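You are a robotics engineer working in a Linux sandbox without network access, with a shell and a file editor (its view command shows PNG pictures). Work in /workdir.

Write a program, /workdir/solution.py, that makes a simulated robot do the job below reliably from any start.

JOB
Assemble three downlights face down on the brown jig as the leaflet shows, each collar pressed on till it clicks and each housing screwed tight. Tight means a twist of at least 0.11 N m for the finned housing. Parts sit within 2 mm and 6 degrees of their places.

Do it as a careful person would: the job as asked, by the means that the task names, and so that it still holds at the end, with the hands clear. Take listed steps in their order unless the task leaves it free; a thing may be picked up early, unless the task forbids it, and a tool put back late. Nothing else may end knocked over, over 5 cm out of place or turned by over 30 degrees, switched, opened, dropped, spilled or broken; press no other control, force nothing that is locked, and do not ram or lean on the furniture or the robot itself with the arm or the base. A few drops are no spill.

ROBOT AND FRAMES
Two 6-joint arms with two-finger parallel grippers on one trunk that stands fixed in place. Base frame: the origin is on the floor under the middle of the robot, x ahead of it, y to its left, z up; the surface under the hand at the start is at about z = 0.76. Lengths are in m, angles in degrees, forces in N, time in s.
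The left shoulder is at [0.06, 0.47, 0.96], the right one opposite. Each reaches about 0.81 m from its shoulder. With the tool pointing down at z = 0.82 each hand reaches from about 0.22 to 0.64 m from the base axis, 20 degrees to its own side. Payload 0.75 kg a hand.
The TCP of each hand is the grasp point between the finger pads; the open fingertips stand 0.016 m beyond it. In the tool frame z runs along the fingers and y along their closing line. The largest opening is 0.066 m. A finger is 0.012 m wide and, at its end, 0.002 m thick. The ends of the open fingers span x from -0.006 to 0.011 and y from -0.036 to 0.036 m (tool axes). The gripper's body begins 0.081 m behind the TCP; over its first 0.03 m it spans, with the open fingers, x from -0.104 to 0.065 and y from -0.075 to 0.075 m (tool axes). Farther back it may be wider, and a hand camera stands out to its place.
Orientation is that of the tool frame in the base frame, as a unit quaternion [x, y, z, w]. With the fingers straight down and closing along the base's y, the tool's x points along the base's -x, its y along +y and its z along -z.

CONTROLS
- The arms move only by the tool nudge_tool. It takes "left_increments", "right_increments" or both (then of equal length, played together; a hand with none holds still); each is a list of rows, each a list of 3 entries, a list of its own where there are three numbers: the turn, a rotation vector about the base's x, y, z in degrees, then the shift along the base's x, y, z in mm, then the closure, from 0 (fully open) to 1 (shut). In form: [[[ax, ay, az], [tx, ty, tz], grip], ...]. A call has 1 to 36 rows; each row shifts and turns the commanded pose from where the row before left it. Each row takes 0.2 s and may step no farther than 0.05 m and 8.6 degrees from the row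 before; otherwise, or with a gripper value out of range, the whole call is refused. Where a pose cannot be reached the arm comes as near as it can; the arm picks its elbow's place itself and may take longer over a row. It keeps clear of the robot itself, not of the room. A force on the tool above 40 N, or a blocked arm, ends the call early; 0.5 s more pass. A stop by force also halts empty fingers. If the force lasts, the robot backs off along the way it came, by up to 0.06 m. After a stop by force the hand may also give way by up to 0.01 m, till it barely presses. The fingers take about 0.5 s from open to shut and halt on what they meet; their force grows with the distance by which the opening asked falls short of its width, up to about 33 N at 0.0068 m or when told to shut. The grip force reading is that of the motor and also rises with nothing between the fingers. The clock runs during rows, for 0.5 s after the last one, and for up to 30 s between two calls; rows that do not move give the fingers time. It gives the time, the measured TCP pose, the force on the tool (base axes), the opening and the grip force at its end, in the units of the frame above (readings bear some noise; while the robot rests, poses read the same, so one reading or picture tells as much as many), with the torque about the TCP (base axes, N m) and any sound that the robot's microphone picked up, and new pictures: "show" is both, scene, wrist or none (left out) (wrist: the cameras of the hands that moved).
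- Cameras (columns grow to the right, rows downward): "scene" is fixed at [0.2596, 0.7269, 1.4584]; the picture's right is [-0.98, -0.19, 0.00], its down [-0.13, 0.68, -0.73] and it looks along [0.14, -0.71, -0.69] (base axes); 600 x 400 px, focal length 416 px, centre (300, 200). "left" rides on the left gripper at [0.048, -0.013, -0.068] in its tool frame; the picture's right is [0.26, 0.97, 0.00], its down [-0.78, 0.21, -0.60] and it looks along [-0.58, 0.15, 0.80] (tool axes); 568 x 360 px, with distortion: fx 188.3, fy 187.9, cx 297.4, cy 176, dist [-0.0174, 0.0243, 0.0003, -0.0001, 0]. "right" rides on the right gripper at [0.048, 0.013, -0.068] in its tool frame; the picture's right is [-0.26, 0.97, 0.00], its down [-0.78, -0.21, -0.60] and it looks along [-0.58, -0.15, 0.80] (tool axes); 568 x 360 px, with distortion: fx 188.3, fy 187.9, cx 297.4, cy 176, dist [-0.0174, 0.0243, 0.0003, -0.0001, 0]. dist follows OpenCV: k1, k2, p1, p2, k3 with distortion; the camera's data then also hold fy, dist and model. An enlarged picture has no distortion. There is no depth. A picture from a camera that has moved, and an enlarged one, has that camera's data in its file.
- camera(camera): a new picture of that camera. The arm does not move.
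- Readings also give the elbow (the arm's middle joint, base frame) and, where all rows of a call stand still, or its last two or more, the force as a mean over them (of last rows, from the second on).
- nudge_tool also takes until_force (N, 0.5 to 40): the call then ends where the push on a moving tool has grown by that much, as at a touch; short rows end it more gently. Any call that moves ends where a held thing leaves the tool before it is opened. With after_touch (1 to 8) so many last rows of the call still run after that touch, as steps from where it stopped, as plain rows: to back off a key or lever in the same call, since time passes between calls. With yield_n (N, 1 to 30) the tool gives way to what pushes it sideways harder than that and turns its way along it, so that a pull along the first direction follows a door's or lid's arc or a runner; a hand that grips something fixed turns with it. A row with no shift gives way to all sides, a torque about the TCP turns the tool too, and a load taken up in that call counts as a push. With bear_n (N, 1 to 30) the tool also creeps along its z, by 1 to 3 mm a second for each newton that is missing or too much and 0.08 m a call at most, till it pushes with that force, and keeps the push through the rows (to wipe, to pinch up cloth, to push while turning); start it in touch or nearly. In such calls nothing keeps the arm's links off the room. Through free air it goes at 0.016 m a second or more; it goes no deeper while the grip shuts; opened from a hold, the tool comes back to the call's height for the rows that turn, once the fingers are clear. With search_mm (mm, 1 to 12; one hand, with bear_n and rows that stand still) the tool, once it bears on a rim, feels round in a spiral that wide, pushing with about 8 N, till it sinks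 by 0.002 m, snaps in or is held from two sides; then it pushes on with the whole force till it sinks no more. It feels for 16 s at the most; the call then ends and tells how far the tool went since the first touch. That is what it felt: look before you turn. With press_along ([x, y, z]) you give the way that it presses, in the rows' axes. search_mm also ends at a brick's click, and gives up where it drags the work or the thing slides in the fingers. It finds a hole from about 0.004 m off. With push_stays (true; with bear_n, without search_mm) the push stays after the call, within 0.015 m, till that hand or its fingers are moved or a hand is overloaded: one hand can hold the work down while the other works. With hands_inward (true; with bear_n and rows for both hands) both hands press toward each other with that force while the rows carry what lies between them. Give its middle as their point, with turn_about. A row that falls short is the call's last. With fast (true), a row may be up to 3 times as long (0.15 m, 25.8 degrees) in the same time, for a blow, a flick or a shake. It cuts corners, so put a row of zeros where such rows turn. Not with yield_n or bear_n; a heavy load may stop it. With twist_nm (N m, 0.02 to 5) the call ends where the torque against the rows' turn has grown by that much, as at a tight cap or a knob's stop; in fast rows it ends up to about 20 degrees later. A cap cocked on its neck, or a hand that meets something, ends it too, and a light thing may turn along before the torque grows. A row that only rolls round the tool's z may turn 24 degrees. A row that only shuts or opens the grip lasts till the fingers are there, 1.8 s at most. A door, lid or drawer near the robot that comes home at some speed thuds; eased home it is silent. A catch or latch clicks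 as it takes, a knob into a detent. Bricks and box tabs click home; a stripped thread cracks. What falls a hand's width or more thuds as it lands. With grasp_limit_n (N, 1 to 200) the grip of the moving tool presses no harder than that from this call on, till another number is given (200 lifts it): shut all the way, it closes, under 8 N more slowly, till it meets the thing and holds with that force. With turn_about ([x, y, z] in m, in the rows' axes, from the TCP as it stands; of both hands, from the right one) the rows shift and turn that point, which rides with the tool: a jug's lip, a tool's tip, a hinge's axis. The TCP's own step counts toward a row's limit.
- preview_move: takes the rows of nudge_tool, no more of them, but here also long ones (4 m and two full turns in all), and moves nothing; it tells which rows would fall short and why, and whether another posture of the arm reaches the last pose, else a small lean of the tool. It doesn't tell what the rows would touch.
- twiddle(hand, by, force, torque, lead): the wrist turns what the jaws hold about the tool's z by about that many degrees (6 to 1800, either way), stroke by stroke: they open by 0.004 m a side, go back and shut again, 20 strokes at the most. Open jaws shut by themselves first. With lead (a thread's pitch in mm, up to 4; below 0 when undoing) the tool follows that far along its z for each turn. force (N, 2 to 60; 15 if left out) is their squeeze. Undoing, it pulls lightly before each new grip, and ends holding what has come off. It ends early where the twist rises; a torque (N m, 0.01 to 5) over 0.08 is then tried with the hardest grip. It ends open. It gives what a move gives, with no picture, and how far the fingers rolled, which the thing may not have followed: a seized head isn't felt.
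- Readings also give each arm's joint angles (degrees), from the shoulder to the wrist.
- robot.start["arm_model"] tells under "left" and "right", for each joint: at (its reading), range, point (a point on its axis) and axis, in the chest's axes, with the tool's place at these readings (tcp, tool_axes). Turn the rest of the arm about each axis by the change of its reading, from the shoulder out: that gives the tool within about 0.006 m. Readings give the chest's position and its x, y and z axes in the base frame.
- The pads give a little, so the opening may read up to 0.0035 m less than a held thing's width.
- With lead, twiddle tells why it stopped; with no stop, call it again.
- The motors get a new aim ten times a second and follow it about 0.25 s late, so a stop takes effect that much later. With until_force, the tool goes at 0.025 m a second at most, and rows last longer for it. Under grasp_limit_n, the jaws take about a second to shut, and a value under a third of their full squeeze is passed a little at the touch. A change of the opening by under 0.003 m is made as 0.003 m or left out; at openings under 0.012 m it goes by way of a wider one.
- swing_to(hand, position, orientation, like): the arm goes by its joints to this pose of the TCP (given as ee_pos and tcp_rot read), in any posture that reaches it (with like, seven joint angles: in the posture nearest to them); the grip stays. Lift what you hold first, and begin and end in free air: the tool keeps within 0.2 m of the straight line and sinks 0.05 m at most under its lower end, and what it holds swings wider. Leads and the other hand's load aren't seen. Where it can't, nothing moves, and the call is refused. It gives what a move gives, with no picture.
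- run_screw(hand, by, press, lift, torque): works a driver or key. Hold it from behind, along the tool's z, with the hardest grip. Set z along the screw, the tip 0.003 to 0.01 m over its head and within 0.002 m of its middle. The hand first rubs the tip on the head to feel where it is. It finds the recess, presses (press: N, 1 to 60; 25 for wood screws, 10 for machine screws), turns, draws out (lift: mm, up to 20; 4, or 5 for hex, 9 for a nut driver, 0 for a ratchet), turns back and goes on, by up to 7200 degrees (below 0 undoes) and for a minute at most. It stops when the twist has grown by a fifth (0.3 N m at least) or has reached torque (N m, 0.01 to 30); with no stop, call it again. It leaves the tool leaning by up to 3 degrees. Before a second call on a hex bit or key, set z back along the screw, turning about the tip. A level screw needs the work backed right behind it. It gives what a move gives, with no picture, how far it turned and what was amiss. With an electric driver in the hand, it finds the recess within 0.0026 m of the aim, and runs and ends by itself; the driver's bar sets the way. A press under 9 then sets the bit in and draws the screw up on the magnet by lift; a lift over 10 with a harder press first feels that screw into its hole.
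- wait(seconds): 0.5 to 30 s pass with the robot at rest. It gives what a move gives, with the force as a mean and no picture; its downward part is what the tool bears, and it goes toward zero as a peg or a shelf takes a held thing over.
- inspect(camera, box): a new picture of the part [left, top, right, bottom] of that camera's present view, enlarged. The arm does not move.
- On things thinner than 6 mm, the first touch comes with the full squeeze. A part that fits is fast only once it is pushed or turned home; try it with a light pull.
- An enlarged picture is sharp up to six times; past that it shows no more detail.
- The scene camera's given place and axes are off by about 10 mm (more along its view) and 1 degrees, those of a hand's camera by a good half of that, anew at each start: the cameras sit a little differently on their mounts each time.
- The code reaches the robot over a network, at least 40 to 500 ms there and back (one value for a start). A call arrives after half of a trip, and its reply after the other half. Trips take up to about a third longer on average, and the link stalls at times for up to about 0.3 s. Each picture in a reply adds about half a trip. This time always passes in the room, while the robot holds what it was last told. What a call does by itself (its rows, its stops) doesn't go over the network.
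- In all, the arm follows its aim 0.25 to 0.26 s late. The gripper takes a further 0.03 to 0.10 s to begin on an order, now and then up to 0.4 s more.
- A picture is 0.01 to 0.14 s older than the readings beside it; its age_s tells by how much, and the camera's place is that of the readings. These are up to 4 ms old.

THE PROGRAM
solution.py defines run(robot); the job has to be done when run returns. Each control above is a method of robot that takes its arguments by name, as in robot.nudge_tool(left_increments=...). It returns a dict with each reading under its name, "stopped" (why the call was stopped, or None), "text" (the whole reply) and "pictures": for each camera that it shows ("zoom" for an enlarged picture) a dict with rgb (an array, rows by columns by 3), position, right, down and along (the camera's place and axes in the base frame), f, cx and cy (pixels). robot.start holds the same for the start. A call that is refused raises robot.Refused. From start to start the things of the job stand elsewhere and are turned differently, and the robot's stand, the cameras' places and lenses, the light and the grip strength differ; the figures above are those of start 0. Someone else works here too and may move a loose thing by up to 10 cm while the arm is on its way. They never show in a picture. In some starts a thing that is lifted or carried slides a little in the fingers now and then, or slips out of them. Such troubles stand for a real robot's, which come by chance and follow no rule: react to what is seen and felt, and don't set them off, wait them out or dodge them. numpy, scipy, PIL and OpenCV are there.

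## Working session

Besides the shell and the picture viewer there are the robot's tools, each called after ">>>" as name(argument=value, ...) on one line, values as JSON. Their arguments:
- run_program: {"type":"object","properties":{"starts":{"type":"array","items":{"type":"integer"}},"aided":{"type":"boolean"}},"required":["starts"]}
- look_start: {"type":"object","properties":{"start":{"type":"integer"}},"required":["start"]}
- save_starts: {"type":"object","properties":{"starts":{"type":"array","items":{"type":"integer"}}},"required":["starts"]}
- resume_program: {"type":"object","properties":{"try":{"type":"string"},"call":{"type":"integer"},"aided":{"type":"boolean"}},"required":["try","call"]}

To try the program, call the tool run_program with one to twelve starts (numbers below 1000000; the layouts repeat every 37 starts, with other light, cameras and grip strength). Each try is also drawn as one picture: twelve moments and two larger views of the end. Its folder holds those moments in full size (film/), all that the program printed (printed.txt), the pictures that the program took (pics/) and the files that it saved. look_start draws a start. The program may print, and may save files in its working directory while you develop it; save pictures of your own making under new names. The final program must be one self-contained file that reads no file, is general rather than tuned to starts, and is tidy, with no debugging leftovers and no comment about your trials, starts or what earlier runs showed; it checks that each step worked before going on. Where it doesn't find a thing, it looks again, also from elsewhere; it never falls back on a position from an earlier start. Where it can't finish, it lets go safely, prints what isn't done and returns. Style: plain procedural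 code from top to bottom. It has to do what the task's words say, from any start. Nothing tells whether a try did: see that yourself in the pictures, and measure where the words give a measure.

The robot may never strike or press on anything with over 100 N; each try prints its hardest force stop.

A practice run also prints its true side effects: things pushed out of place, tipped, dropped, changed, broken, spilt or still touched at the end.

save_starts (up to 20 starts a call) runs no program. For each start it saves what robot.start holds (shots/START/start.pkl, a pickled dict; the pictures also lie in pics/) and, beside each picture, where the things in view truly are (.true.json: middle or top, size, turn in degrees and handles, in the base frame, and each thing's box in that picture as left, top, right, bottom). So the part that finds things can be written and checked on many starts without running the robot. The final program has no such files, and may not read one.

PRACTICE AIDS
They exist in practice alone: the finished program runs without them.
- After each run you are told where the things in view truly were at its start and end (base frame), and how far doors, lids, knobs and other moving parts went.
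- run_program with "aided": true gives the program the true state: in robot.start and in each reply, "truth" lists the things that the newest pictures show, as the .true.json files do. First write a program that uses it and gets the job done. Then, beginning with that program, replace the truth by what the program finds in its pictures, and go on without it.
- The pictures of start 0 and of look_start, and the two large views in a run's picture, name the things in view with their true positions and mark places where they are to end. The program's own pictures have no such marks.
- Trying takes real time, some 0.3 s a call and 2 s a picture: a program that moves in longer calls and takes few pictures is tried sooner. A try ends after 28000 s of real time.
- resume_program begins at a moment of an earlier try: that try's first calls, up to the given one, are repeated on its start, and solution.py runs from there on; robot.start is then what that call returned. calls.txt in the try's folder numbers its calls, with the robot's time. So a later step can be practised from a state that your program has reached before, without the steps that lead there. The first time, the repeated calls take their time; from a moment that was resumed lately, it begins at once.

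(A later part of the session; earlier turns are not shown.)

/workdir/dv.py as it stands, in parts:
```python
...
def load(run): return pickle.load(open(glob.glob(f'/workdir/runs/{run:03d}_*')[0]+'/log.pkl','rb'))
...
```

```bash
cd /workdir; cat s8.py; echo ------; cat s9.py; echo -----; cat s6.py; echo -----; cat s14.py; echo ----; cat ba2.py
```

```text
from s6 import *
TOP={'ring':13,'bowl':25,'lens':8,'collar':19,'led':9.4,'housing':62}
RAD={'ring':35.5,'bowl':22,'lens':13.3,'collar':19,'led':14.7,'housing':28.5}
def candidates(view,kind):
    tiles=np.r_[view['camera'][:2,3],TABLE]+shift_grid(320,320,40)
    tiles=tiles[(abs(tiles[:,0]-0.49)<0.29)&(np.linalg.norm(tiles-view['camera'][:3,3],axis=1)<0.44)]
    busy=cv2.blur((np.linalg.norm(view['directions'],axis=2)>0.7)*view['free'].astype('f4'),(41,41))
    tiles=tiles[sample(busy,project(view,tiles+TOP[kind]*MM*UP)[0])>0.03]
    shifts=shift_grid(20,20,2); out=[]
    for t in tiles:
        sc=match(view,SHAPES[kind],frame(t),shifts)[0]
        if sc.max()>0.45: out.append((sc.max(),t+shifts[sc.argmax()]))
    return out
def assess(views,kind,place):
    shifts=shift_grid(4,4,1); S=[];W=[];P=[]
    for v in views:
        d=np.linalg.norm(v['camera'][:3,3]-place)
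        if d>0.46 or sample(v['free'],project(v,place[None]+TOP[kind]*MM*UP)[0])[0]==0: continue
        sc,seen=match(v,SHAPES[kind],frame(place),shifts); k=sc.argmax()
        S.append(sc[k]); W.append(seen[k]**4*(0.3/d)**3); P.append(place+shifts[k])
    if sum(W)<1e-3: return 0,place,0
    return np.dot(S,W)/(sum(W)+0.02),np.average(P,0,W),sum(W)
if __name__=='__main__':
  res={}
  for run,s in RUNS:
    t=time.time(); V=views_of(run,s); T=tr(s); jig=ARMS[s,'left'][1]
    for kind in SHAPES:
        C=sorted([c for v in V for c in candidates(v,kind)],key=lambda c:-c[0]); done=[]; A=[]
        for sc,p in C:
            if all(np.linalg.norm(p-d)>0.005 for d in done): done.append(p); A.append(assess(V,kind,p))
        A.sort(key=lambda a:-a[0]); K=[]
        for a in A:
            if all(np.linalg.norm(a[1]-k[1])>0.02 for k in K): K.append(a)
        def lab(p):
            d=[np.linalg.norm(p-t[1]) for t in T]; k=np.argmin(d)
            if d[k]<0.04: return T[k][0][:3]+('' if d[k]<0.008 else '~')
            return 'JIG' if (abs(p-jig[:3,3])[:2]<[0.07,0.18]).all() else f'({p[0]-jig[0,3]:.2f},{p[1]-jig[1,3]:.2f})'
        res[s,kind]=[(k[0],k[1],k[2],lab(k[1])) for k in K]
    print(s,time.time()-t)
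  pickle.dump(res,open('res8.pkl','wb'))
  for kind in SHAPES:
    for run,s in RUNS:
        R=res[s,kind]; own=[r for r in R if r[3]==kind[:3]]; oth=[r for r in R if r[3]!=kind[:3] and (kind not in('lens','led','collar') or not r[3].startswith(('rin','bow','hou','JIG')))]
        print(kind,s,' '.join(f'{r[0]:.2f}' for r in own),'|',' '.join(f'{r[0]:.2f}{r[3]}' for r in oth[:(9 if kind=='lens' else 4)] if kind!='lens' or r[3][0]=='('))
------
from s6 import *
def fake(arm,pose,box=(117,0,477,228)):
    sc=568/(box[2]-box[0])
    v=dict(rgb=np.zeros((357,568,3),'u1'),f=188*sc,centre=np.array([297-box[0],176-box[1]])*sc,q=joints_for(arm,pose))
    return place_view(v,arm)
def viewpoint(arm,place,turn=0.0):
    heading=bearing(arm,place)/2+turn
    for lean in np.arange(0,36,5)*DEG:
        tip=place+about_z(heading)@[0.02-0.27*np.tan(lean+0.2)+0.03+0.06*np.sin(lean),0,0.19]
        pose=pointing(tip,heading,lean)
        if reaches(arm,pose): return pose
    return within_reach(arm,pose)
X,Y=np.meshgrid(np.arange(0.22,0.77,0.005),np.arange(-0.56,0.56,0.005),indexing='ij')
ims=[]
for s in (8,13,16,11):
  jig=ARMS[s,'left'][1]; row=[]
  for z in (0.77,0.82):
    cov=np.zeros(X.shape); P=np.dstack([X,Y+jig[1,3],np.full(X.shape,z)])
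    for y in jig[1,3]+np.arange(-2.5,3)*0.18:
        arm=ARMS[s,'left' if y>0 else 'right'][0]
        for x in (0.28,0.41,0.54,0.67):
            pose=viewpoint(arm,np.array([x,y,TABLE])); v=fake(arm,pose)
            if s==16 and z==0.77: print(round(x,2),round(y,2),apply(pose,np.array([0,0,.016])).round(2),np.arccos(-pose[2,2])/DEG//1)
            ok=np.min([sample(v['free'],project(v,P+d)[0]) for d in ([.02,0,0],[-.02,0,0],[0,.02,0],[0,-.02,0])],0)
            d=np.linalg.norm(P-v['camera'][:3,3],axis=2); cov+=ok*(d<0.42)
    row.append(cv2.resize(np.clip(cov*60,0,255).astype('u1'),None,fx=2,fy=2)); print(s,z,(cov==0).mean().round(3),(cov==1).mean().round(3))
  ims.append(np.vstack(row))
cv2.imwrite('v/a.png',np.hstack(ims))
-----
from ba2 import *
import time
NAMES={'trim ring':'ring','small bowl':'bowl','spot lens':'lens','small collar':'collar','led module':'led','finned housing':'housing'}
ARMS=pickle.load(open('arms26.pkl','rb'))
def views_of(run,s):
    return [fat(place_view(e[2],ARMS[s,e[1]][0])) for e in loads(run,s) if e[0]=='survey']
def tr(s):
    b=(ARMS[s,'left'][0]['base']+ARMS[s,'right'][0]['base'])/2
    return [(NAMES[t['name']],np.array([*t['centre'][:2],TABLE])+b*[1,1,0],t['yaw']*DEG) for t in truth(s) if t['name'] in NAMES]
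if __name__=='__main__':
  shifts=shift_grid(20,20,1)
  for run,s in RUNS[3:5]:
    V=views_of(run,s)
    for kind,p,yaw in sorted(tr(s),key=lambda t:t[0]):
        line_=f'{s} {kind:8s}'
        best=[]
        for v in V:
            px=project(v,p[None]+[0,0,0.01])[0]
            if sample(cv2.erode(v['free'],np.ones((25,25)),borderValue=0),px)[0]==0 or np.linalg.norm(v['camera'][:2,3]-p[:2])>0.3: continue
            sc={k:match(v,SHAPES[k],frame(p,[0,0,yaw]),shifts) for k in SHAPES}
            best.append(([sc[k].max() for k in SHAPES],shifts[sc[kind].argmax()][:2]/MM))
        print(line_,len(best),np.mean([b[0] for b in best],0).round(2) if best else '',[tuple(b[1].round().astype(int).tolist()) for b in best])
-----
from s6 import *
def leaf(w,ang,z0=1.5,L=150):
    c,s=np.cos(ang*DEG)*L,np.sin(ang*DEG)*L
    return make_shape([line((0,-w,z0),(0,w,z0),40)]+[line((0,k*w,z0),(c,k*w,z0+s),30) for k in(-1,1)])
items=[]
for run,s in RUNS:
    V=[v for v in views_of(run,s) if v['camera'][0,3]>0.3]; jig=ARMS[s,'left'][1]
    shifts=shift_grid(50,200,2); best=None; c=jig[:3,3]+[0.15,0.14,0]
    sh=leaf(210,52)
    for yaw in np.arange(-6,6.1,1.5):
        num=0;den=0
        for v in V:
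            a,f=match(v,sh,frame(c,[0,0,yaw*DEG]),shifts); num=num+a*(0.2+0.8*f); den=den+f
        sc=num/(den+0.5)
        if best is None or sc.max()>best[0]: best=(sc.max(),yaw,c+shifts[sc.argmax()])
    print(s,round(best[0],2),best[1],best[2]-jig[:3,3])
    P=frame(best[2],[0,0,best[1]*DEG])
    items+=[dict(view=v,pose=P.copy(),guess=P,s=s) for v in V]
x=ba(items,lambda x,it:leaf(x[0],x[1],x[2]),[210,52,1.5],[10,10,3],np.array([.003,.003,.0003,.002,.002,.02]),(8,6,4,3,2,2))
I=[it for it in items if it['s']==4 and 'good' in it][:6]
montage([draw(it['view'],[(apply(it['pose'],leaf(*x,L=330)['points']),(255,0,0))],1) for it in I],3,'v/a.png')
----
from dv import *
def vismask(view,shape,pose,others=()):
    world=apply(pose,shape['points']); pixels,depth=project(view,world)
    seen=(depth>0.02)&(sample(view['free'],pixels)>0)
    for o,p in ((shape,pose),*others): seen&=~hidden(world,view['camera'][:3,3],o,p)
    return seen
def ba(items,make,x0,sig,slack,reaches,verbose=True):
    """items: dicts view,pose,guess,others; make(x,item)->shape"""
    x=np.array(x0,float); x0=x.copy(); sig=np.array(sig,float)
    for reach in reaches:
        H=np.diag(sig**-2.); g=-(x-x0)/sig**2; keep=[]; stats=[]
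        for it in items:
            v,pose=it['view'],it['pose']; sh=make(x,it); seen=vismask(v,sh,pose,it.get('others',()))
            if seen.sum()<12: keep.append(None); continue
            world=apply(pose,sh['points'][seen]); px,n=edge_normals(v,world,sh['tangents'][seen]@pose[:3,:3].T)
            gaps,st=nearest_edges(v,px,n,reach); depth=project(v,world)[1]
            toward=np.c_[n*v['f'],-((px-v['centre'])*n).sum(1)]/depth[:,None]@v['camera'][:3,:3].T
            A=np.c_[toward,np.cross(world-pose[:3,3],toward)]
            B=np.stack([(((make(x+0.1*e,it)['points']-sh['points'])[seen]@pose[:3,:3].T)*toward).sum(1)/0.1 for e in np.eye(len(x))],1)
            w=st/(1+(gaps/(0.25*reach))**2)/reach**2
            sl=it.get('slack',slack)
            Haa=np.linalg.inv(A.T@(A*w[:,None])+np.diag(sl**-2.)); Hab=A.T@(B*w[:,None]); ga=A.T@(w*gaps)-difference(pose,it['guess'])/sl**2
            H+=B.T@(B*w[:,None])-Hab.T@Haa@Hab; g+=B.T@(w*gaps)-Hab.T@Haa@ga
            keep.append((Haa,Hab,ga)); good=np.full(len(seen),np.nan); good[seen]=st*(abs(gaps)<1.2); it['good']=good; stats.append(np.nanmean(good))
        dx=np.linalg.solve(H,g); x+=dx
        for it,k in zip(items,keep):
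            if k is None: continue
            s=k[0]@(k[2]-k[1]@dx); it['pose']=frame(it['pose'][:3,3]+s[:3],cv2.Rodrigues(s[3:])[0]@it['pose'][:3,:3])
        if verbose: print(reach,x.round(2),np.mean(stats).round(3))
    return x
RUNS=[(25,9),(25,10),(25,11),(26,8),(26,19),(26,4),(26,13),(26,14),(26,16)]
```

View /workdir/start0/pics/000_scene.png

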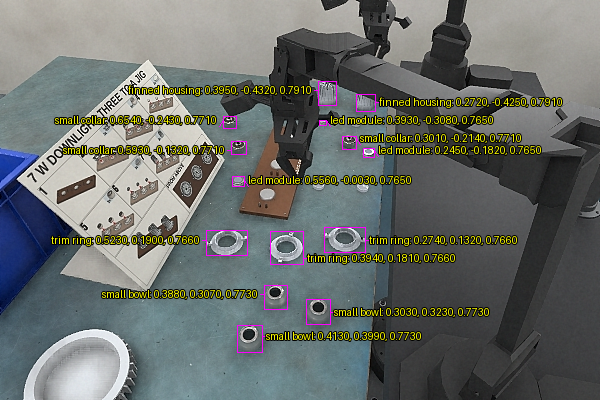

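```bash
cd /workdir; ls runs | tr '\n' ' '; ls v | tr '\n' ' '; ls shots | tr '\n' ' '; python3 -c "
import json
d=json.load(open('shots/0/pics/000_scene.true.json')); print(d.keys())
for t in d['things']: print(t)
" | cut -c1-250 | head -30; cat m8.py | head -60
```

```text
002_start15 003_start15 004_start15 005_start15 006_start15 007_start15 008_start15 009_start15 010_start15 011_start15 012_start15 013_start15 014_start15 015_start15 016_start15 017_start15 018_start15 019_start15 020_start15 021_start15 022_start15 023_start15 024_start0 024_start1 024_start2 024_start3 024_start4 024_start5 024_start6 024_start7 025_start10 025_start11 025_start8 025_start9 026_start13 026_start14 026_start16 026_start19 026_start4 026_start8 027_start16 027_start8 028_start16 029_start16 030_start16 a.png b.png s1.png 0 1 10 11 12 13 14 15 16 17 18 19 2 3 4 5 6 7 8 9 dict_keys(['time_s', 'things'])
{'name': 'trim ring', 'centre': [0.274, 0.132, 0.766], 'size': [0.088, 0.07, 0.013], 'yaw': 2.0, 'tilt': 0, 'foot_top_z': [0.76, 0.773], 'box': [324, 227, 365, 252]}
{'name': 'small bowl', 'centre': [0.388, 0.307, 0.773], 'size': [0.044, 0.044, 0.026], 'yaw': 72.0, 'tilt': 0, 'foot_top_z': [0.76, 0.786], 'box': [264, 285, 287, 309]}
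{'name': 'led module', 'centre': [0.393, -0.308, 0.765], 'size': [0.03, 0.029, 0.01], 'yaw': -129.0, 'tilt': 0, 'foot_top_z': [0.76, 0.769], 'box': [319, 120, 326, 125]}
{'name': 'trim ring', 'centre': [0.394, 0.181, 0.766], 'size': [0.088, 0.07, 0.013], 'yaw': 84.0, 'tilt': 0, 'foot_top_z': [0.76, 0.773], 'box': [270, 231, 303, 264]}
{'name': 'small bowl', 'centre': [0.303, 0.323, 0.773], 'size': [0.044, 0.044, 0.026], 'yaw': -97.0, 'tilt': 0, 'foot_top_z': [0.76, 0.786], 'box': [306, 299, 330, 324]}
{'name': 'spot lens', 'centre': [0.356, -0.027, 0.765], 'size': [0.027, 0.026, 0.01], 'yaw': 72.0, 'tilt': 0, 'foot_top_z': [0.76, 0.77]}
{'name': 'led module', 'centre': [0.556, -0.003, 0.765], 'size': [0.03, 0.029, 0.01], 'yaw': 162.0, 'tilt': 0, 'foot_top_z': [0.76, 0.769], 'box': [232, 176, 244, 186]}
{'name': 'trim ring', 'centre': [0.523, 0.19, 0.766], 'size': [0.088, 0.07, 0.013], 'yaw': 23.0, 'tilt': 0, 'foot_top_z': [0.76, 0.773], 'box': [206, 230, 247, 255]}
{'name': 'small bowl', 'centre': [0.413, 0.399, 0.773], 'size': [0.044, 0.044, 0.026], 'yaw': 155.0, 'tilt': 0, 'foot_top_z': [0.76, 0.786], 'box': [237, 325, 262, 352]}
{'name': 'led module', 'centre': [0.245, -0.182, 0.765], 'size': [0.03, 0.029, 0.01], 'yaw': 13.0, 'tilt': 0, 'foot_top_z': [0.76, 0.769], 'box': [363, 148, 374, 157]}
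{'name': 'small collar', 'centre': [0.301, -0.214, 0.771], 'size': [0.038, 0.038, 0.023], 'yaw': -90.0, 'tilt': 0, 'foot_top_z': [0.76, 0.783], 'box': [342, 136, 356, 149]}
{'name': 'finned housing', 'centre': [0.272, -0.425, 0.791], 'size': [0.057, 0.057, 0.062], 'yaw': -164.0, 'tilt': 0, 'foot_top_z': [0.76, 0.822], 'box': [356, 94, 375, 111]}
{'name': 'small collar', 'centre': [0.654, -0.243, 0.771], 'size': [0.038, 0.038, 0.023], 'yaw': -178.0, 'tilt': 0, 'foot_top_z': [0.76, 0.783], 'box': [223, 116, 236, 128]}
{'name': 'finned housing', 'centre': [0.395, -0.432, 0.791], 'size': [0.057, 0.057, 0.062], 'yaw': -118.0, 'tilt': 0, 'foot_top_z': [0.76, 0.822], 'box': [318, 81, 336, 105]}
{'name': 'small collar', 'centre': [0.593, -0.132, 0.771], 'size': [0.038, 0.038, 0.023], 'yaw': 137.0, 'tilt': 0, 'foot_top_z': [0.76, 0.783], 'box': [231, 141, 246, 154]}
{'name': 'finned housing', 'centre': [0.497, -0.366, 0.791], 'size': [0.057, 0.057, 0.062], 'yaw': -47.0, 'tilt': 0, 'foot_top_z': [0.76, 0.822]}
from dv import *
import time
for s in range(8):
  L=pickle.load(open(f'runs/024_start{s}/log.pkl','rb'))
  for _,arm,jig in [l for l in L if l[0]=='arm']:
    S=[]
    for l in [l for l in L if l[0]=='cal' and l[1]==arm['name']]:
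        arm['width']=0.066; v=place_view(fat(l[2]),arm); S+=[sighting(v,fit_fingers(v),False),sighting(v,fit_jig(v,jig,0.04),True)]
    t=time.time(); m=solve_errors(arm,S,jig)
    print(s,arm['name'][0],m.round(1),(arm['offsets']/DEG).round(1),(arm['base']/MM).round(1),(difference(arm['mount'],arm['stated_mount'])/np.repeat([MM,DEG],3)).round(1),round(time.time()-t,2))
```

```bash
cd /workdir; ls runs/023_start15 runs/020_start15; for r in 017 018 019 020 021 022 023; do echo == $r; tail -n 14 runs/${r}_start15/printed.txt | cut -c1-260; done; wc -l devlib.py t*.py
```

```text
runs/020_start15:
calls.txt
film
film.png
log.pkl
pics
printed.txt
solution.py

runs/023_start15:
calls.txt
film
film.png
pics
printed.txt
solution.py
== 017
s1.6     e [ 0.24 -2.8   0.76 -0.21 -0.58  0.41] cart [ -1.59  -3.9  -23.21] [-1.75  1.96  0.08]
s1.6     e [ 0.26 -2.89  1.03 -0.24 -0.68  0.45] cart [ -0.8   -3.35 -22.66] [-1.68  1.91  0.08]
s1.6     e [ 0.29 -2.92  1.02 -0.24 -0.64  0.45] cart [ -0.62  -3.54 -22.96] [-1.68  1.91  0.06]
s1.6     e [ 0.33 -2.82  1.05 -0.26 -0.77  0.47] cart [ -0.4   -3.77 -21.83] [-1.67  1.91  0.03]
s1.6     e [ 0.3  -2.9   0.97 -0.28 -0.61  0.47] cart [ -0.7   -3.61 -22.86] [-1.66  1.93  0.04]
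s1.6     e [ 0.32 -2.78  0.95 -0.29 -0.7   0.48] cart [ -0.68  -3.87 -21.91] [-1.66  1.92  0.03]
s1.6     e [ 0.38 -2.94  1.19 -0.3  -0.8   0.5 ] cart [  0.14  -3.78 -22.1 ] [-1.67  1.94 -0.02]
s1.6     e [ 0.38 -2.88  0.97 -0.22 -0.66  0.49] cart [ -0.18  -4.34 -22.58] [-1.73  1.9   0.01]
s1.6     e [ 0.37 -2.83  0.85 -0.24 -0.54  0.49] cart [ -0.36  -4.42 -22.66] [-1.7   1.88  0.01]
s1.6     e [ 0.42 -2.98  1.07 -0.26 -0.62  0.57] cart [  0.36  -4.19 -22.85] [-1.7   1.88  0.04]
s1.6     e [ 0.4  -2.83  0.8  -0.26 -0.51  0.51] cart [ -0.36  -4.61 -22.73] [-1.7   1.89 -0.01]
s1.6     e [ 0.41 -2.91  0.98 -0.3  -0.65  0.59] cart [ -0.12  -4.4  -22.64] [-1.73  1.93  0.04]
s1.6     e [ 0.31 -2.95  1.13 -0.26 -0.63  0.48] cart [ -0.06  -3.24 -22.13] [-1.64  1.82  0.04]
s1.6     e [ 0.29 -2.87  1.08 -0.27 -0.7   0.48] cart [ -0.48  -3.32 -21.65] [-1.68  1.86  0.06]
== 018
[0, 0, 1] [0, 0, 0] 3 [-0.33  0.22 -0.24] [-0.18 -0.42 10.77]
[0, 0, 0.04] [0, 0, 0] 36 [-0.04 -0.02 -0.01] [-0.04  0.1   0.4 ]
[0, 0, 0.14] [0, 0, 0] 36 [ 0.02 -0.   -0.01] [ 0.02 -0.06  1.3 ]
[0, 0, 0.26] [0, 0, 0] 36 [-0.01 -0.   -0.01] [0.03 0.04 2.76]
[0, 0, 0.44] [0, 0, 0] 36 [-0.01 -0.01 -0.  ] [0.04 0.08 4.35]
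[0, 0, 0] [-1, 1, 0] 10 [-0.84  0.92  0.02] [-0.01 -0.04 -0.01]
[0, 0, 0] [-0.04, 0.04, 0] 36 [-0.01  0.01 -0.  ] [-0.    0.01  0.02]
[0, 0, 0] [-0.14, 0.14, 0] 36 [-0.09  0.09 -0.01] [ 0.01  0.   -0.02]
[0, 0, 0] [-0.26, 0.26, 0] 36 [-0.31  0.31  0.  ] [ 0.   -0.01  0.  ]
[0, 0, 0] [-0.44, 0.44, 0] 36 [-0.42  0.39  0.  ] [ 0.   -0.02  0.01]
every row is in reach
== 019
6 g.7n3   rad [-0.4  0.6  0.  -0.1  0.  -0.5 -1.3] tan [ 0.3 -0.1  0.3  0.4  0.1 -1.  -0.9] z [-0.3 -0.3 -0.6  0.4  0.4 -0.2 -1.3]
6 g1n3    rad [ 0.1 -0.2 -0.8  0.7  1.1 -0.1 -0.5] tan [-0.1 -0.6 -0.5 -0.1  0.1  0.  -0.1] z [ 0.4  0.3 -0.8 -0.6  1.   0.5 -1. ]
7 g.7n1   rad [-1.5  0.8  2.4  1.9 -0.2  0.7  1.2] tan [ 1.3 -0.7 -0.3  0.1  0.5  0.4 -0.4] z [-1.1  5.5  7.   5.8  1.2  4.8  4.7]
7 g.7n3   rad [-0.3 -0.   0.2  0.2 -0.2 -1.  -2.5] tan [-0.3  0.2  0.4 -0.7 -0.5 -0.3 -0.3] z [ 0.1  0.4  0.9 -0.3 -0.1 -0.4 -2.3]
7 g1n3    rad [-4.8  2.7  2.3 -0.5  0.1  1.4  0.8] tan [-0.7 -0.4 -0.4 -0.2  0.2  0.2  0.1] z [-8.5  9.3  5.9  0.3  2.3  5.6  3.4]
8 g.7n1   rad [ 0.1  0.6  0.1 -0.1 -0.6 -0.4 -0.2] tan [ 0.1  0.5 -0.1  0.   0.   0.  -0.2] z [ 0.1 -0.3  0.1 -0.2 -0.   0.1 -0.2]
8 g.7n3   rad [-1.2 -0.4 -0.   0.3 -0.2 -0.6 -0.4] tan [ 0.2  0.1 -0.8 -0.4 -0.4 -0.4 -0.4] z [-1.   0.5  0.4  0.6  0.8 -0.1 -0.6]
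8 g1n3    rad [-1.  -0.   0.1  0.6 -0.3 -0.5 -0. ] tan [-0.7 -0.7 -0.3  0.2  0.4  0.3  0.3] z [-0.5 -0.1 -0.8  1.1  0.1 -0.1  0.8]
9 g.7n1   rad [-0.1  1.1  0.5 -0.  -0.  -0.4 -0.7] tan [-0.  -0.2 -0.   0.1 -0.7 -1.  -1.1] z [ 1.8  0.  -0.1 -0.5  0.2 -0.6  0.2]
9 g.7n3   rad [-0.7  1.8  1.4  0.9  0.4  0.4  0.5] tan [0.1 0.2 0.3 0.4 0.2 0.1 0.2] z [1.2 6.5 5.8 3.9 1.8 1.  0.3]
9 g1n3    rad [-1.4  3.   0.5 -0.4  0.3 -0.3 -0.7] tan [ 0.2  0.8  0.6 -1.2 -0.8 -1.3 -1.3] z [ 3.   4.6  0.5 -0.5  1.1 -0.3 -1.4]
g.7n1     [[1.1, 1.01, 1.61, 0.79, 0.44, 0.52, 0.89], [0.75, 0.44, 0.3, 0.24, 0.32, 0.53, 0.51], [1.85, 3.47, 3.61, 2.0, 0.91, 2.2, 2.13]]
g.7n3     [[1.35, 1.4, 1.73, 0.85, 0.52, 0.85, 1.45], [0.57, 0.48, 0.52, 0.48, 0.33, 0.5, 0.5], [1.1, 5.36, 4.32, 2.15, 1.24, 2.26, 2.95]]
g1n3      [[1.9, 2.02, 1.57, 0.56, 0.77, 0.86, 1.32], [0.69, 0.81, 0.58, 0.62, 0.33, 0.6, 0.56], [3.16, 6.06, 3.31, 1.27, 1.73, 2.73, 2.68]]
== 020
  down 776.0 [  0.33   1.15 778.97] [-6.0, -6.4, 3.2] None ['clock: 279.2']
  down 773.0 [  1.96   2.59 778.65] [-1.0, 0.0, 12.4] None ['clock: 280.4']
  down 770.0 [  2.13   2.59 778.66] [-3.0, -2.1, 13.4] None ['clock: 281.6']
     T {'name': 'small bowl', 'centre': [0.47, -0.025, 0.788], 'yaw': 145.0, 'tilt': 0, 'foot_top_z': [0.775, 0.801]}
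     T {'name': 'trim ring', 'centre': [0.471, -0.024, 0.778], 'yaw': -90.0, 'tilt': 0, 'foot_top_z': [0.772, 0.785]}
     T {'name': 'led module', 'centre': [0.47, -0.025, 0.817], 'yaw': 169.0, 'tilt': 0, 'foot_top_z': [0.812, 0.822]}
     T {'name': 'finned housing', 'centre': [0.471, -0.024, 0.81], 'yaw': -145.0, 'tilt': 0, 'foot_top_z': [0.779, 0.841]}
     T {'name': 'small collar', 'centre': [0.47, -0.025, 0.805], 'yaw': -58.0, 'tilt': 0, 'foot_top_z': [0.794, 0.817]}
  search [  1.9    3.78 777.32] [-4.6, -11.5, 11.3] None ['clock: 298.5', 'the right tool went since the first touch: [-0.0006, 0.001, -0.0014]']
     T {'name': 'small bowl', 'centre': [0.47, -0.024, 0.788], 'yaw': 145.0, 'tilt': 0, 'foot_top_z': [0.775, 0.801]}
     T {'name': 'trim ring', 'centre': [0.47, -0.024, 0.779], 'yaw': -90.0, 'tilt': 0, 'foot_top_z': [0.772, 0.785]}
     T {'name': 'led module', 'centre': [0.47, -0.025, 0.817], 'yaw': 169.0, 'tilt': 0, 'foot_top_z': [0.812, 0.822]}
     T {'name': 'finned housing', 'centre': [0.47, -0.024, 0.81], 'yaw': -148.0, 'tilt': 0, 'foot_top_z': [0.779, 0.841]}
     T {'name': 'small collar', 'centre': [0.47, -0.024, 0.806], 'yaw': -58.0, 'tilt': 0, 'foot_top_z': [0.794, 0.817]}
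== 021
  width 0.052 33.3
shut az 91.9 [ -1.91  -4.03 817.06] [-0.2, -1.0, 2.6] [-0.13, 0.19, 0.13] 0.052 None ['clock: 393.5']
  turn az 61.8 [ -1.59  -2.75 815.2 ] [4.7, 3.8, 5.6] [0.0, 0.42, 0.07] 0.0517 None ['clock: 395.3']
  turn az 32.3 [ -4.86  -2.48 816.42] [-4.7, -6.7, -0.8] [0.32, -0.14, 0.07] 0.0517 None ['clock: 397.0']
  turn az 3.0 [ -5.78  -0.05 816.96] [-4.6, -6.9, 0.2] [0.43, -0.06, 0.24] 0.0517 None ['clock: 398.8']
     T {'name': 'trim ring', 'centre': [0.47, -0.026, 0.78], 'yaw': -91.0, 'tilt': 2, 'foot_top_z': [0.771, 0.788]}
     T {'name': 'finned housing', 'centre': [0.469, -0.025, 0.808], 'yaw': 47.0, 'tilt': 2, 'foot_top_z': [0.775, 0.84]}
  width 0.0658 0.1
back az 92.1 [ -4.96  -3.34 816.16] [-9.2, -7.0, 1.5] [0.05, -0.17, -0.05] 0.0658 None ['clock: 403.2']
  width 0.0522 32.9
shut az 91.9 [ -2.1   -4.59 817.35] [-1.7, -2.7, 1.6] [-0.07, 0.11, 0.07] 0.0522 None ['clock: 404.3']
  turn az 77.3 [ -1.06  -3.55 817.1 ] [-6.8, -6.4, -1.7] [0.03, -0.24, 0.0] 0.0517 stopped in row 4 (right hand): the torque grew by the amount asked; the commanded pose is now the measured one ['clock: 406.3', 'stopped in row 4 (right hand): the torque grew b
     T {'name': 'trim ring', 'centre': [0.47, -0.025, 0.78], 'yaw': -91.0, 'tilt': 1, 'foot_top_z': [0.773, 0.788]}
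     T {'name': 'finned housing', 'centre': [0.47, -0.025, 0.808], 'yaw': 34.0, 'tilt': 1, 'foot_top_z': [0.777, 0.84]}
== 022
  turn 34 az 37.5 [ -1.48   0.86 823.02] [-3.0, -5.0, 1.8] [0.16, 0.01, 0.68] t6 -0.554 0.0525 None []
      T [('trim', [0.47, -0.024, 0.779], -91.0, 1), ('finn', [0.47, -0.024, 0.807], 33.0, 1)]
  turn 31 az 35.3 [ -2.01   0.97 823.26] [-5.7, -7.9, 0.6] [0.17, 0.02, 0.81] t6 -0.663 0.0525 None []
  turn 28 az 30.3 [ -2.03   0.63 822.81] [-4.1, -5.7, 0.3] [0.07, 0.02, 0.36] t6 -0.296 0.0525 None []
      T [('trim', [0.47, -0.024, 0.779], -91.0, 1), ('finn', [0.47, -0.024, 0.807], 33.0, 1)]
  turn 25 az 28.1 [ -2.71   0.79 823.07] [-5.9, -7.5, 2.6] [0.0, 0.01, 0.52] t6 -0.469 0.0522 None []
  turn 22 az 24.5 [ -1.97   1.22 823.29] [-4.7, -7.7, 0.6] [0.23, -0.1, 0.44] t6 -0.324 0.0522 None []
      T [('trim', [0.47, -0.024, 0.779], -91.0, 1), ('finn', [0.47, -0.024, 0.807], 33.0, 1)]
  turn 19 az 22.2 [ -2.48   1.66 824.01] [-4.8, -7.2, 1.3] [0.28, 0.03, 0.67] t6 -0.487 0.0522 None []
  turn 16 az 19.7 [ -2.21   2.17 824.42] [-6.1, -8.5, 0.9] [0.12, -0.02, 0.63] t6 -0.522 0.0522 None []
      T [('trim', [0.47, -0.024, 0.78], -91.0, 2), ('finn', [0.47, -0.023, 0.807], 33.0, 2)]
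  turn 13 az 17.9 [ -1.73   2.34 824.4 ] [-5.9, -8.9, 2.3] [0.3, 0.0, 0.97] t6 -0.751 0.0522 None []
  turn 10 az 14.0 [ -2.43   2.13 824.11] [-6.3, -9.9, 2.6] [0.1, -0.01, 0.66] t6 -0.554 0.0525 None []
      T [('trim', [0.47, -0.024, 0.78], -91.0, 2), ('finn', [0.47, -0.023, 0.807], 33.0, 2)]
== 023
start [  1.39  -2.04 805.23] [-5.7, 7.9, 5.9] 0.0253 None ['clock: 130.5']
      T [('small ', [0.47, -0.026, 0.788], [0.775, 0.801], 0), ('trim r', [0.47, -0.026, 0.778], [0.772, 0.785], 0), ('spot l', [0.469, -0.026, 0.807], [0.802, 0.812], 0)]
search [  2.    -2.61 803.72] [0.3, -4.4, 7.9] 0.0253 None ['clock: 147.3', 'the left tool went since the first touch: [0.0003, -0.0006, -0.0016]']
      T [('small ', [0.47, -0.025, 0.788], [0.775, 0.801], 0), ('trim r', [0.47, -0.025, 0.778], [0.772, 0.785], 0), ('spot l', [0.47, -0.027, 0.806], [0.8, 0.811], 1)]
open [  1.27  -3.8  804.14] [-0.7, -6.5, 7.3] 0.0387 None ['clock: 149.0']
      T [('small ', [0.473, -0.023, 0.791], [0.774, 0.808], 10), ('trim r', [0.471, -0.025, 0.778], [0.772, 0.785], 0), ('spot l', [0.473, -0.024, 0.809], [0.799, 0.819], 18)]
   30 devlib.py
   20 t1.py
    6 t10.py
   16 t2.py
   16 t3.py
   15 t4.py
   12 t5.py
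   35 t6.py
    5 t7.py
   24 t8.py
    4 t9.py
   22 tv.py
  205 total
```

```bash
cd /workdir; cat runs/020_start15/printed.txt | cut -c1-200 | grep -v "^     T" | head -90; grep -n "spot lens" runs/020_start15/printed.txt | cut -c1-200 | head -20
```

```text
housing
    fine 0 [-0.3 -0.7 -2.1] [ 0.   -0.84 -0.3   0.02 -0.08 -0.06]
    fine 0 [ 0.5 -0.1  0.1] [ 0.   -0.89 -0.21 -0.01 -0.16 -0.06]
    fine 0 [-0.1 -1.1 -0.5] [ 0.   -0.91 -0.23  0.14 -0.16 -0.2 ]
    fine 1 [-0.3  1.   0.9] [ 0.   -0.6  -0.23 -0.1  -0.16  0.06]
    fine 2 [-0.9 -0.5 -3.5] [ 0.   -0.92 -0.23 -0.11 -0.12  0.06]
  width 0.0522 33.2
    fine 0 [-1.   0.1 -2.9] [ 0.   -1.25 -0.23 -0.06 -0.32  0.05]
    fine 1 [ 0.3 -0.4 -2.9] [ 0.   -1.37 -0.23 -0.03 -0.28  0.04]
    fine 2 [-0.6 -0.3 -2.3] [ 0.   -1.46 -0.25 -0.02 -0.28  0.03]
    fine 0 [-0.7  0.3  0.4] [ 0.   -1.42 -0.28 -0.02 -0.28  0.04]
    fine 1 [-0.1 -0.6 -1. ] [ 0.   -1.42 -0.3   0.02 -0.28  0.02]
    fine 0 [-0.2  0.3  0.3] [ 0.   -1.39 -0.32  0.03 -0.25 -0.  ]
  down 794.0 [ -0.28   0.21 793.25] [0.8, 1.3, 2.6] None ['clock: 272.3']
  down 791.0 [ -0.65  -0.15 790.29] [-5.8, -8.1, 0.0] None ['clock: 273.4']
  down 788.0 [  0.02   0.77 788.07] [0.9, 1.7, 2.6] None ['clock: 274.6']
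  down 785.0 [ -0.71  -0.22 784.03] [-6.1, -7.2, 1.0] None ['clock: 275.8']
  down 782.0 [ -0.1    0.48 781.79] [-0.3, -1.4, 1.8] None ['clock: 276.9']
  down 779.0 [ -0.25   0.7  779.32] [0.0, -0.4, 2.7] None ['clock: 278.1']
  down 776.0 [  0.33   1.15 778.97] [-6.0, -6.4, 3.2] None ['clock: 279.2']
  down 773.0 [  1.96   2.59 778.65] [-1.0, 0.0, 12.4] None ['clock: 280.4']
  down 770.0 [  2.13   2.59 778.66] [-3.0, -2.1, 13.4] None ['clock: 281.6']
  search [  1.9    3.78 777.32] [-4.6, -11.5, 11.3] None ['clock: 298.5', 'the right tool went since the first touch: [-0.0006, 0.001, -0.0014]']
```

```bash
cd /workdir; python3 - <<'E'
import json
d=json.load(open('start0/pics/000_scene.json')); print(d.keys())
E
python3 -c "
import json,glob
names=set()
for f in glob.glob('shots/*/pics/*.true.json'):
    for t in json.load(open(f))['things']: names.add(t['name'])
print(names)"; ls pics | head
```

```text
dict_keys(['position', 'right', 'down', 'along', 'f', 'cx', 'cy', 'age_s'])
{'led module', 'trim ring', 'small collar', 'small bowl', 'spot lens', 'finned housing'}
```

```bash
cd /workdir; python3 - <<'E'
import pickle
s=pickle.load(open('shots/0/start.pkl','rb'))
print(s.keys())
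for h in ('left','right'):
    m=s['arm_model'][h]; print(h,m['range'],m['at'])
E
sed -n 1,200p runs/021_start15/solution.py | tail -50; grep -n "bear_n" runs/0*/solution.py | cut -c1-260 | sort -u -t: -k3 | head
```

```text
dict_keys(['stopped', 'text', 'clock', 'left_ee_pos', 'left_tcp_rot', 'left_contact_force', 'left_ft_torque', 'left_width', 'left_gripper_force', 'left_joint angles', 'left_elbow', 'right_ee_pos', 'right_tcp_rot', 'right_contact_force', 'right_ft_torque', 'right_width', 'right_gripper_force', 'right_joint angles', 'right_elbow', 'chest position', 'chest axes', 'pictures', 'arm_model'])
left [[-175.0, 175.0], [-104.0, 70.0], [0.0, 0.0], [2.0, 178.0], [-175.0, 175.0], [-105.0, 126.0], [-175.0, 175.0]] [41.25, 10.03, 0.0, 85.61, -0.05, 85.29, 41.03]
right [[-175.0, 175.0], [-104.0, 70.0], [0.0, 0.0], [2.0, 178.0], [-175.0, 175.0], [-105.0, 126.0], [-175.0, 175.0]] [60.19, 12.37, 0.0, 72.49, -0.03, 96.0, 59.84]
def sync(D,h):
    p,R=D.cmd[h]; D.rec(h,D.robot.swing_to(hand=h,position=list(p),orientation=list(Rot.from_matrix(R).as_quat())),'sync')
def moveq(D,h,qt,learn=True,n=None,tag='',**k):
    q=qof(h,D.r); qc=ik(h,*D.cmd[h]); d=qt-q; s=np.clip(d/np.radians(0.1),-1,1)
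    new=qt+MID[h]+BAND*s
    n=n or int(max(2,np.abs(np.degrees(new-qc)).sum()/8))+1
    r=D.rows(h,[fk(h,qc+(new-qc)*(i+1)/n) for i in range(n)],tag,**k)
    q1=qof(h,D.r)
    if learn:
        off=new-q1-MID[h]; moved=np.abs(q1-q)>np.radians(0.12)
        obs=np.where(moved,off-BAND*np.sign(q1-q),off-np.clip(off,-BAND,BAND))
        MID[h]=MID[h]+obs*np.array([0,.5,.35,.1,.2,.1])
    return r
def fine(D,h,p,R,n=4,tol=0.6,ztol=1.0,tag=''):
    qt=toq(h,p,R)
    for k in range(n):
        moveq(D,h,qt,tag=tag)
        e=(totrue(h,qof(h,D.r))[0]-p)*1000
        print('    fine',k,e.round(1),np.degrees(MID[h]).round(2))
        if np.hypot(*e[:2])<tol and abs(e[2])<ztol: break
def run(robot):
    np.set_printoptions(suppress=True,linewidth=200,precision=2)
    D=Dev(robot); h='right'
    def now(h): return totrue(h,qof(h,D.r))
    def grip(h,g,**k):
        D.g[h]=g; D.rows(h,[D.cmd[h]]*2,**k); print('  width',D.r[h+'_width'],D.r[h+'_gripper_force'])
    def extra(r): return [l for l in r['text'].split('\n') if not l.startswith(('left','right','chest'))]
    def tr():
        r=robot.camera(camera=h); T=r['truth']; T=T['things'] if isinstance(T,dict) else T
        for t in T:
            if np.hypot(t['centre'][0]-0.47,t['centre'][1]+0.025)<0.02 and t['name'][:4] in('finn','trim'): print('     T',{k:v for k,v in t.items() if k not in('size','box')})
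    ST=np.array([0.46994,-0.02503,0]); Z=np.array([0,0,1.])
    D.g[h]=0; D.rows(h,[D.cmd[h]]*3)
    pitch=25
    def pose(az,tip=0.826): R=tool(az,pitch); return toread(h,ST+Z*tip-R[:,2]*0.016,R)
    D.cmd[h]=pose(47); sync(D,h)
    az=47
    def report(tag):
        p,R=now(h); r=D.r
        print(tag,'az',round(np.degrees(np.arctan2(-R[0,1],R[1,1])),1),(p+R[:,2]*0.016-ST)*1000,r[h+'_contact_force'],r[h+'_ft_torque'],r[h+'_width'],r['stopped'],extra(r))
    for k in range(16):
        D.rows(h,[pose(a) for a in np.linspace(az,92,14)[1:]]); report('back')
        grip(h,1); report('shut')
        for a0 in (92,62,32):
            r=D.rows(h,[pose(a) for a in np.linspace(a0,a0-30,7)[1:]],twist_nm=0.15); report('  turn'); az=a0-30
            if r['stopped']: break
        tr()
        if r['stopped']: break
        grip(h,0)
    D.save()
runs/016_start15/solution.py:143:                r=D.rows(h,[D.cmd[h]]*10,bear_n=f,press_along=[0,0,-1]); print('  bear',f,where(),r[h+'_contact_force'],r['stopped'],[l for l in r['text'].split('\n') if not l.startswith(('left','right','chest'))])
runs/020_start15/solution.py:146:        r=D.rows(h,[D.cmd[h]]*10,bear_n=8,press_along=[0,0,-1],search_mm=4); print('  search',where(),r[h+'_contact_force'],r['stopped'],extra(r))
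runs/023_start15/solution.py:124:    D.rows(h,[D.cmd[h]]*4,bear_n=5,press_along=[0,0,-1],search_mm=3); report('search'); tr()
runs/024_start0/solution.py:355:    if reply['stopped'] or 'bear_n' in options:
runs/011_start15/solution.py:106:    series('bear',[0,0,0],1,calls=1,bear_n=3,press_along=[0,0,-1])
```

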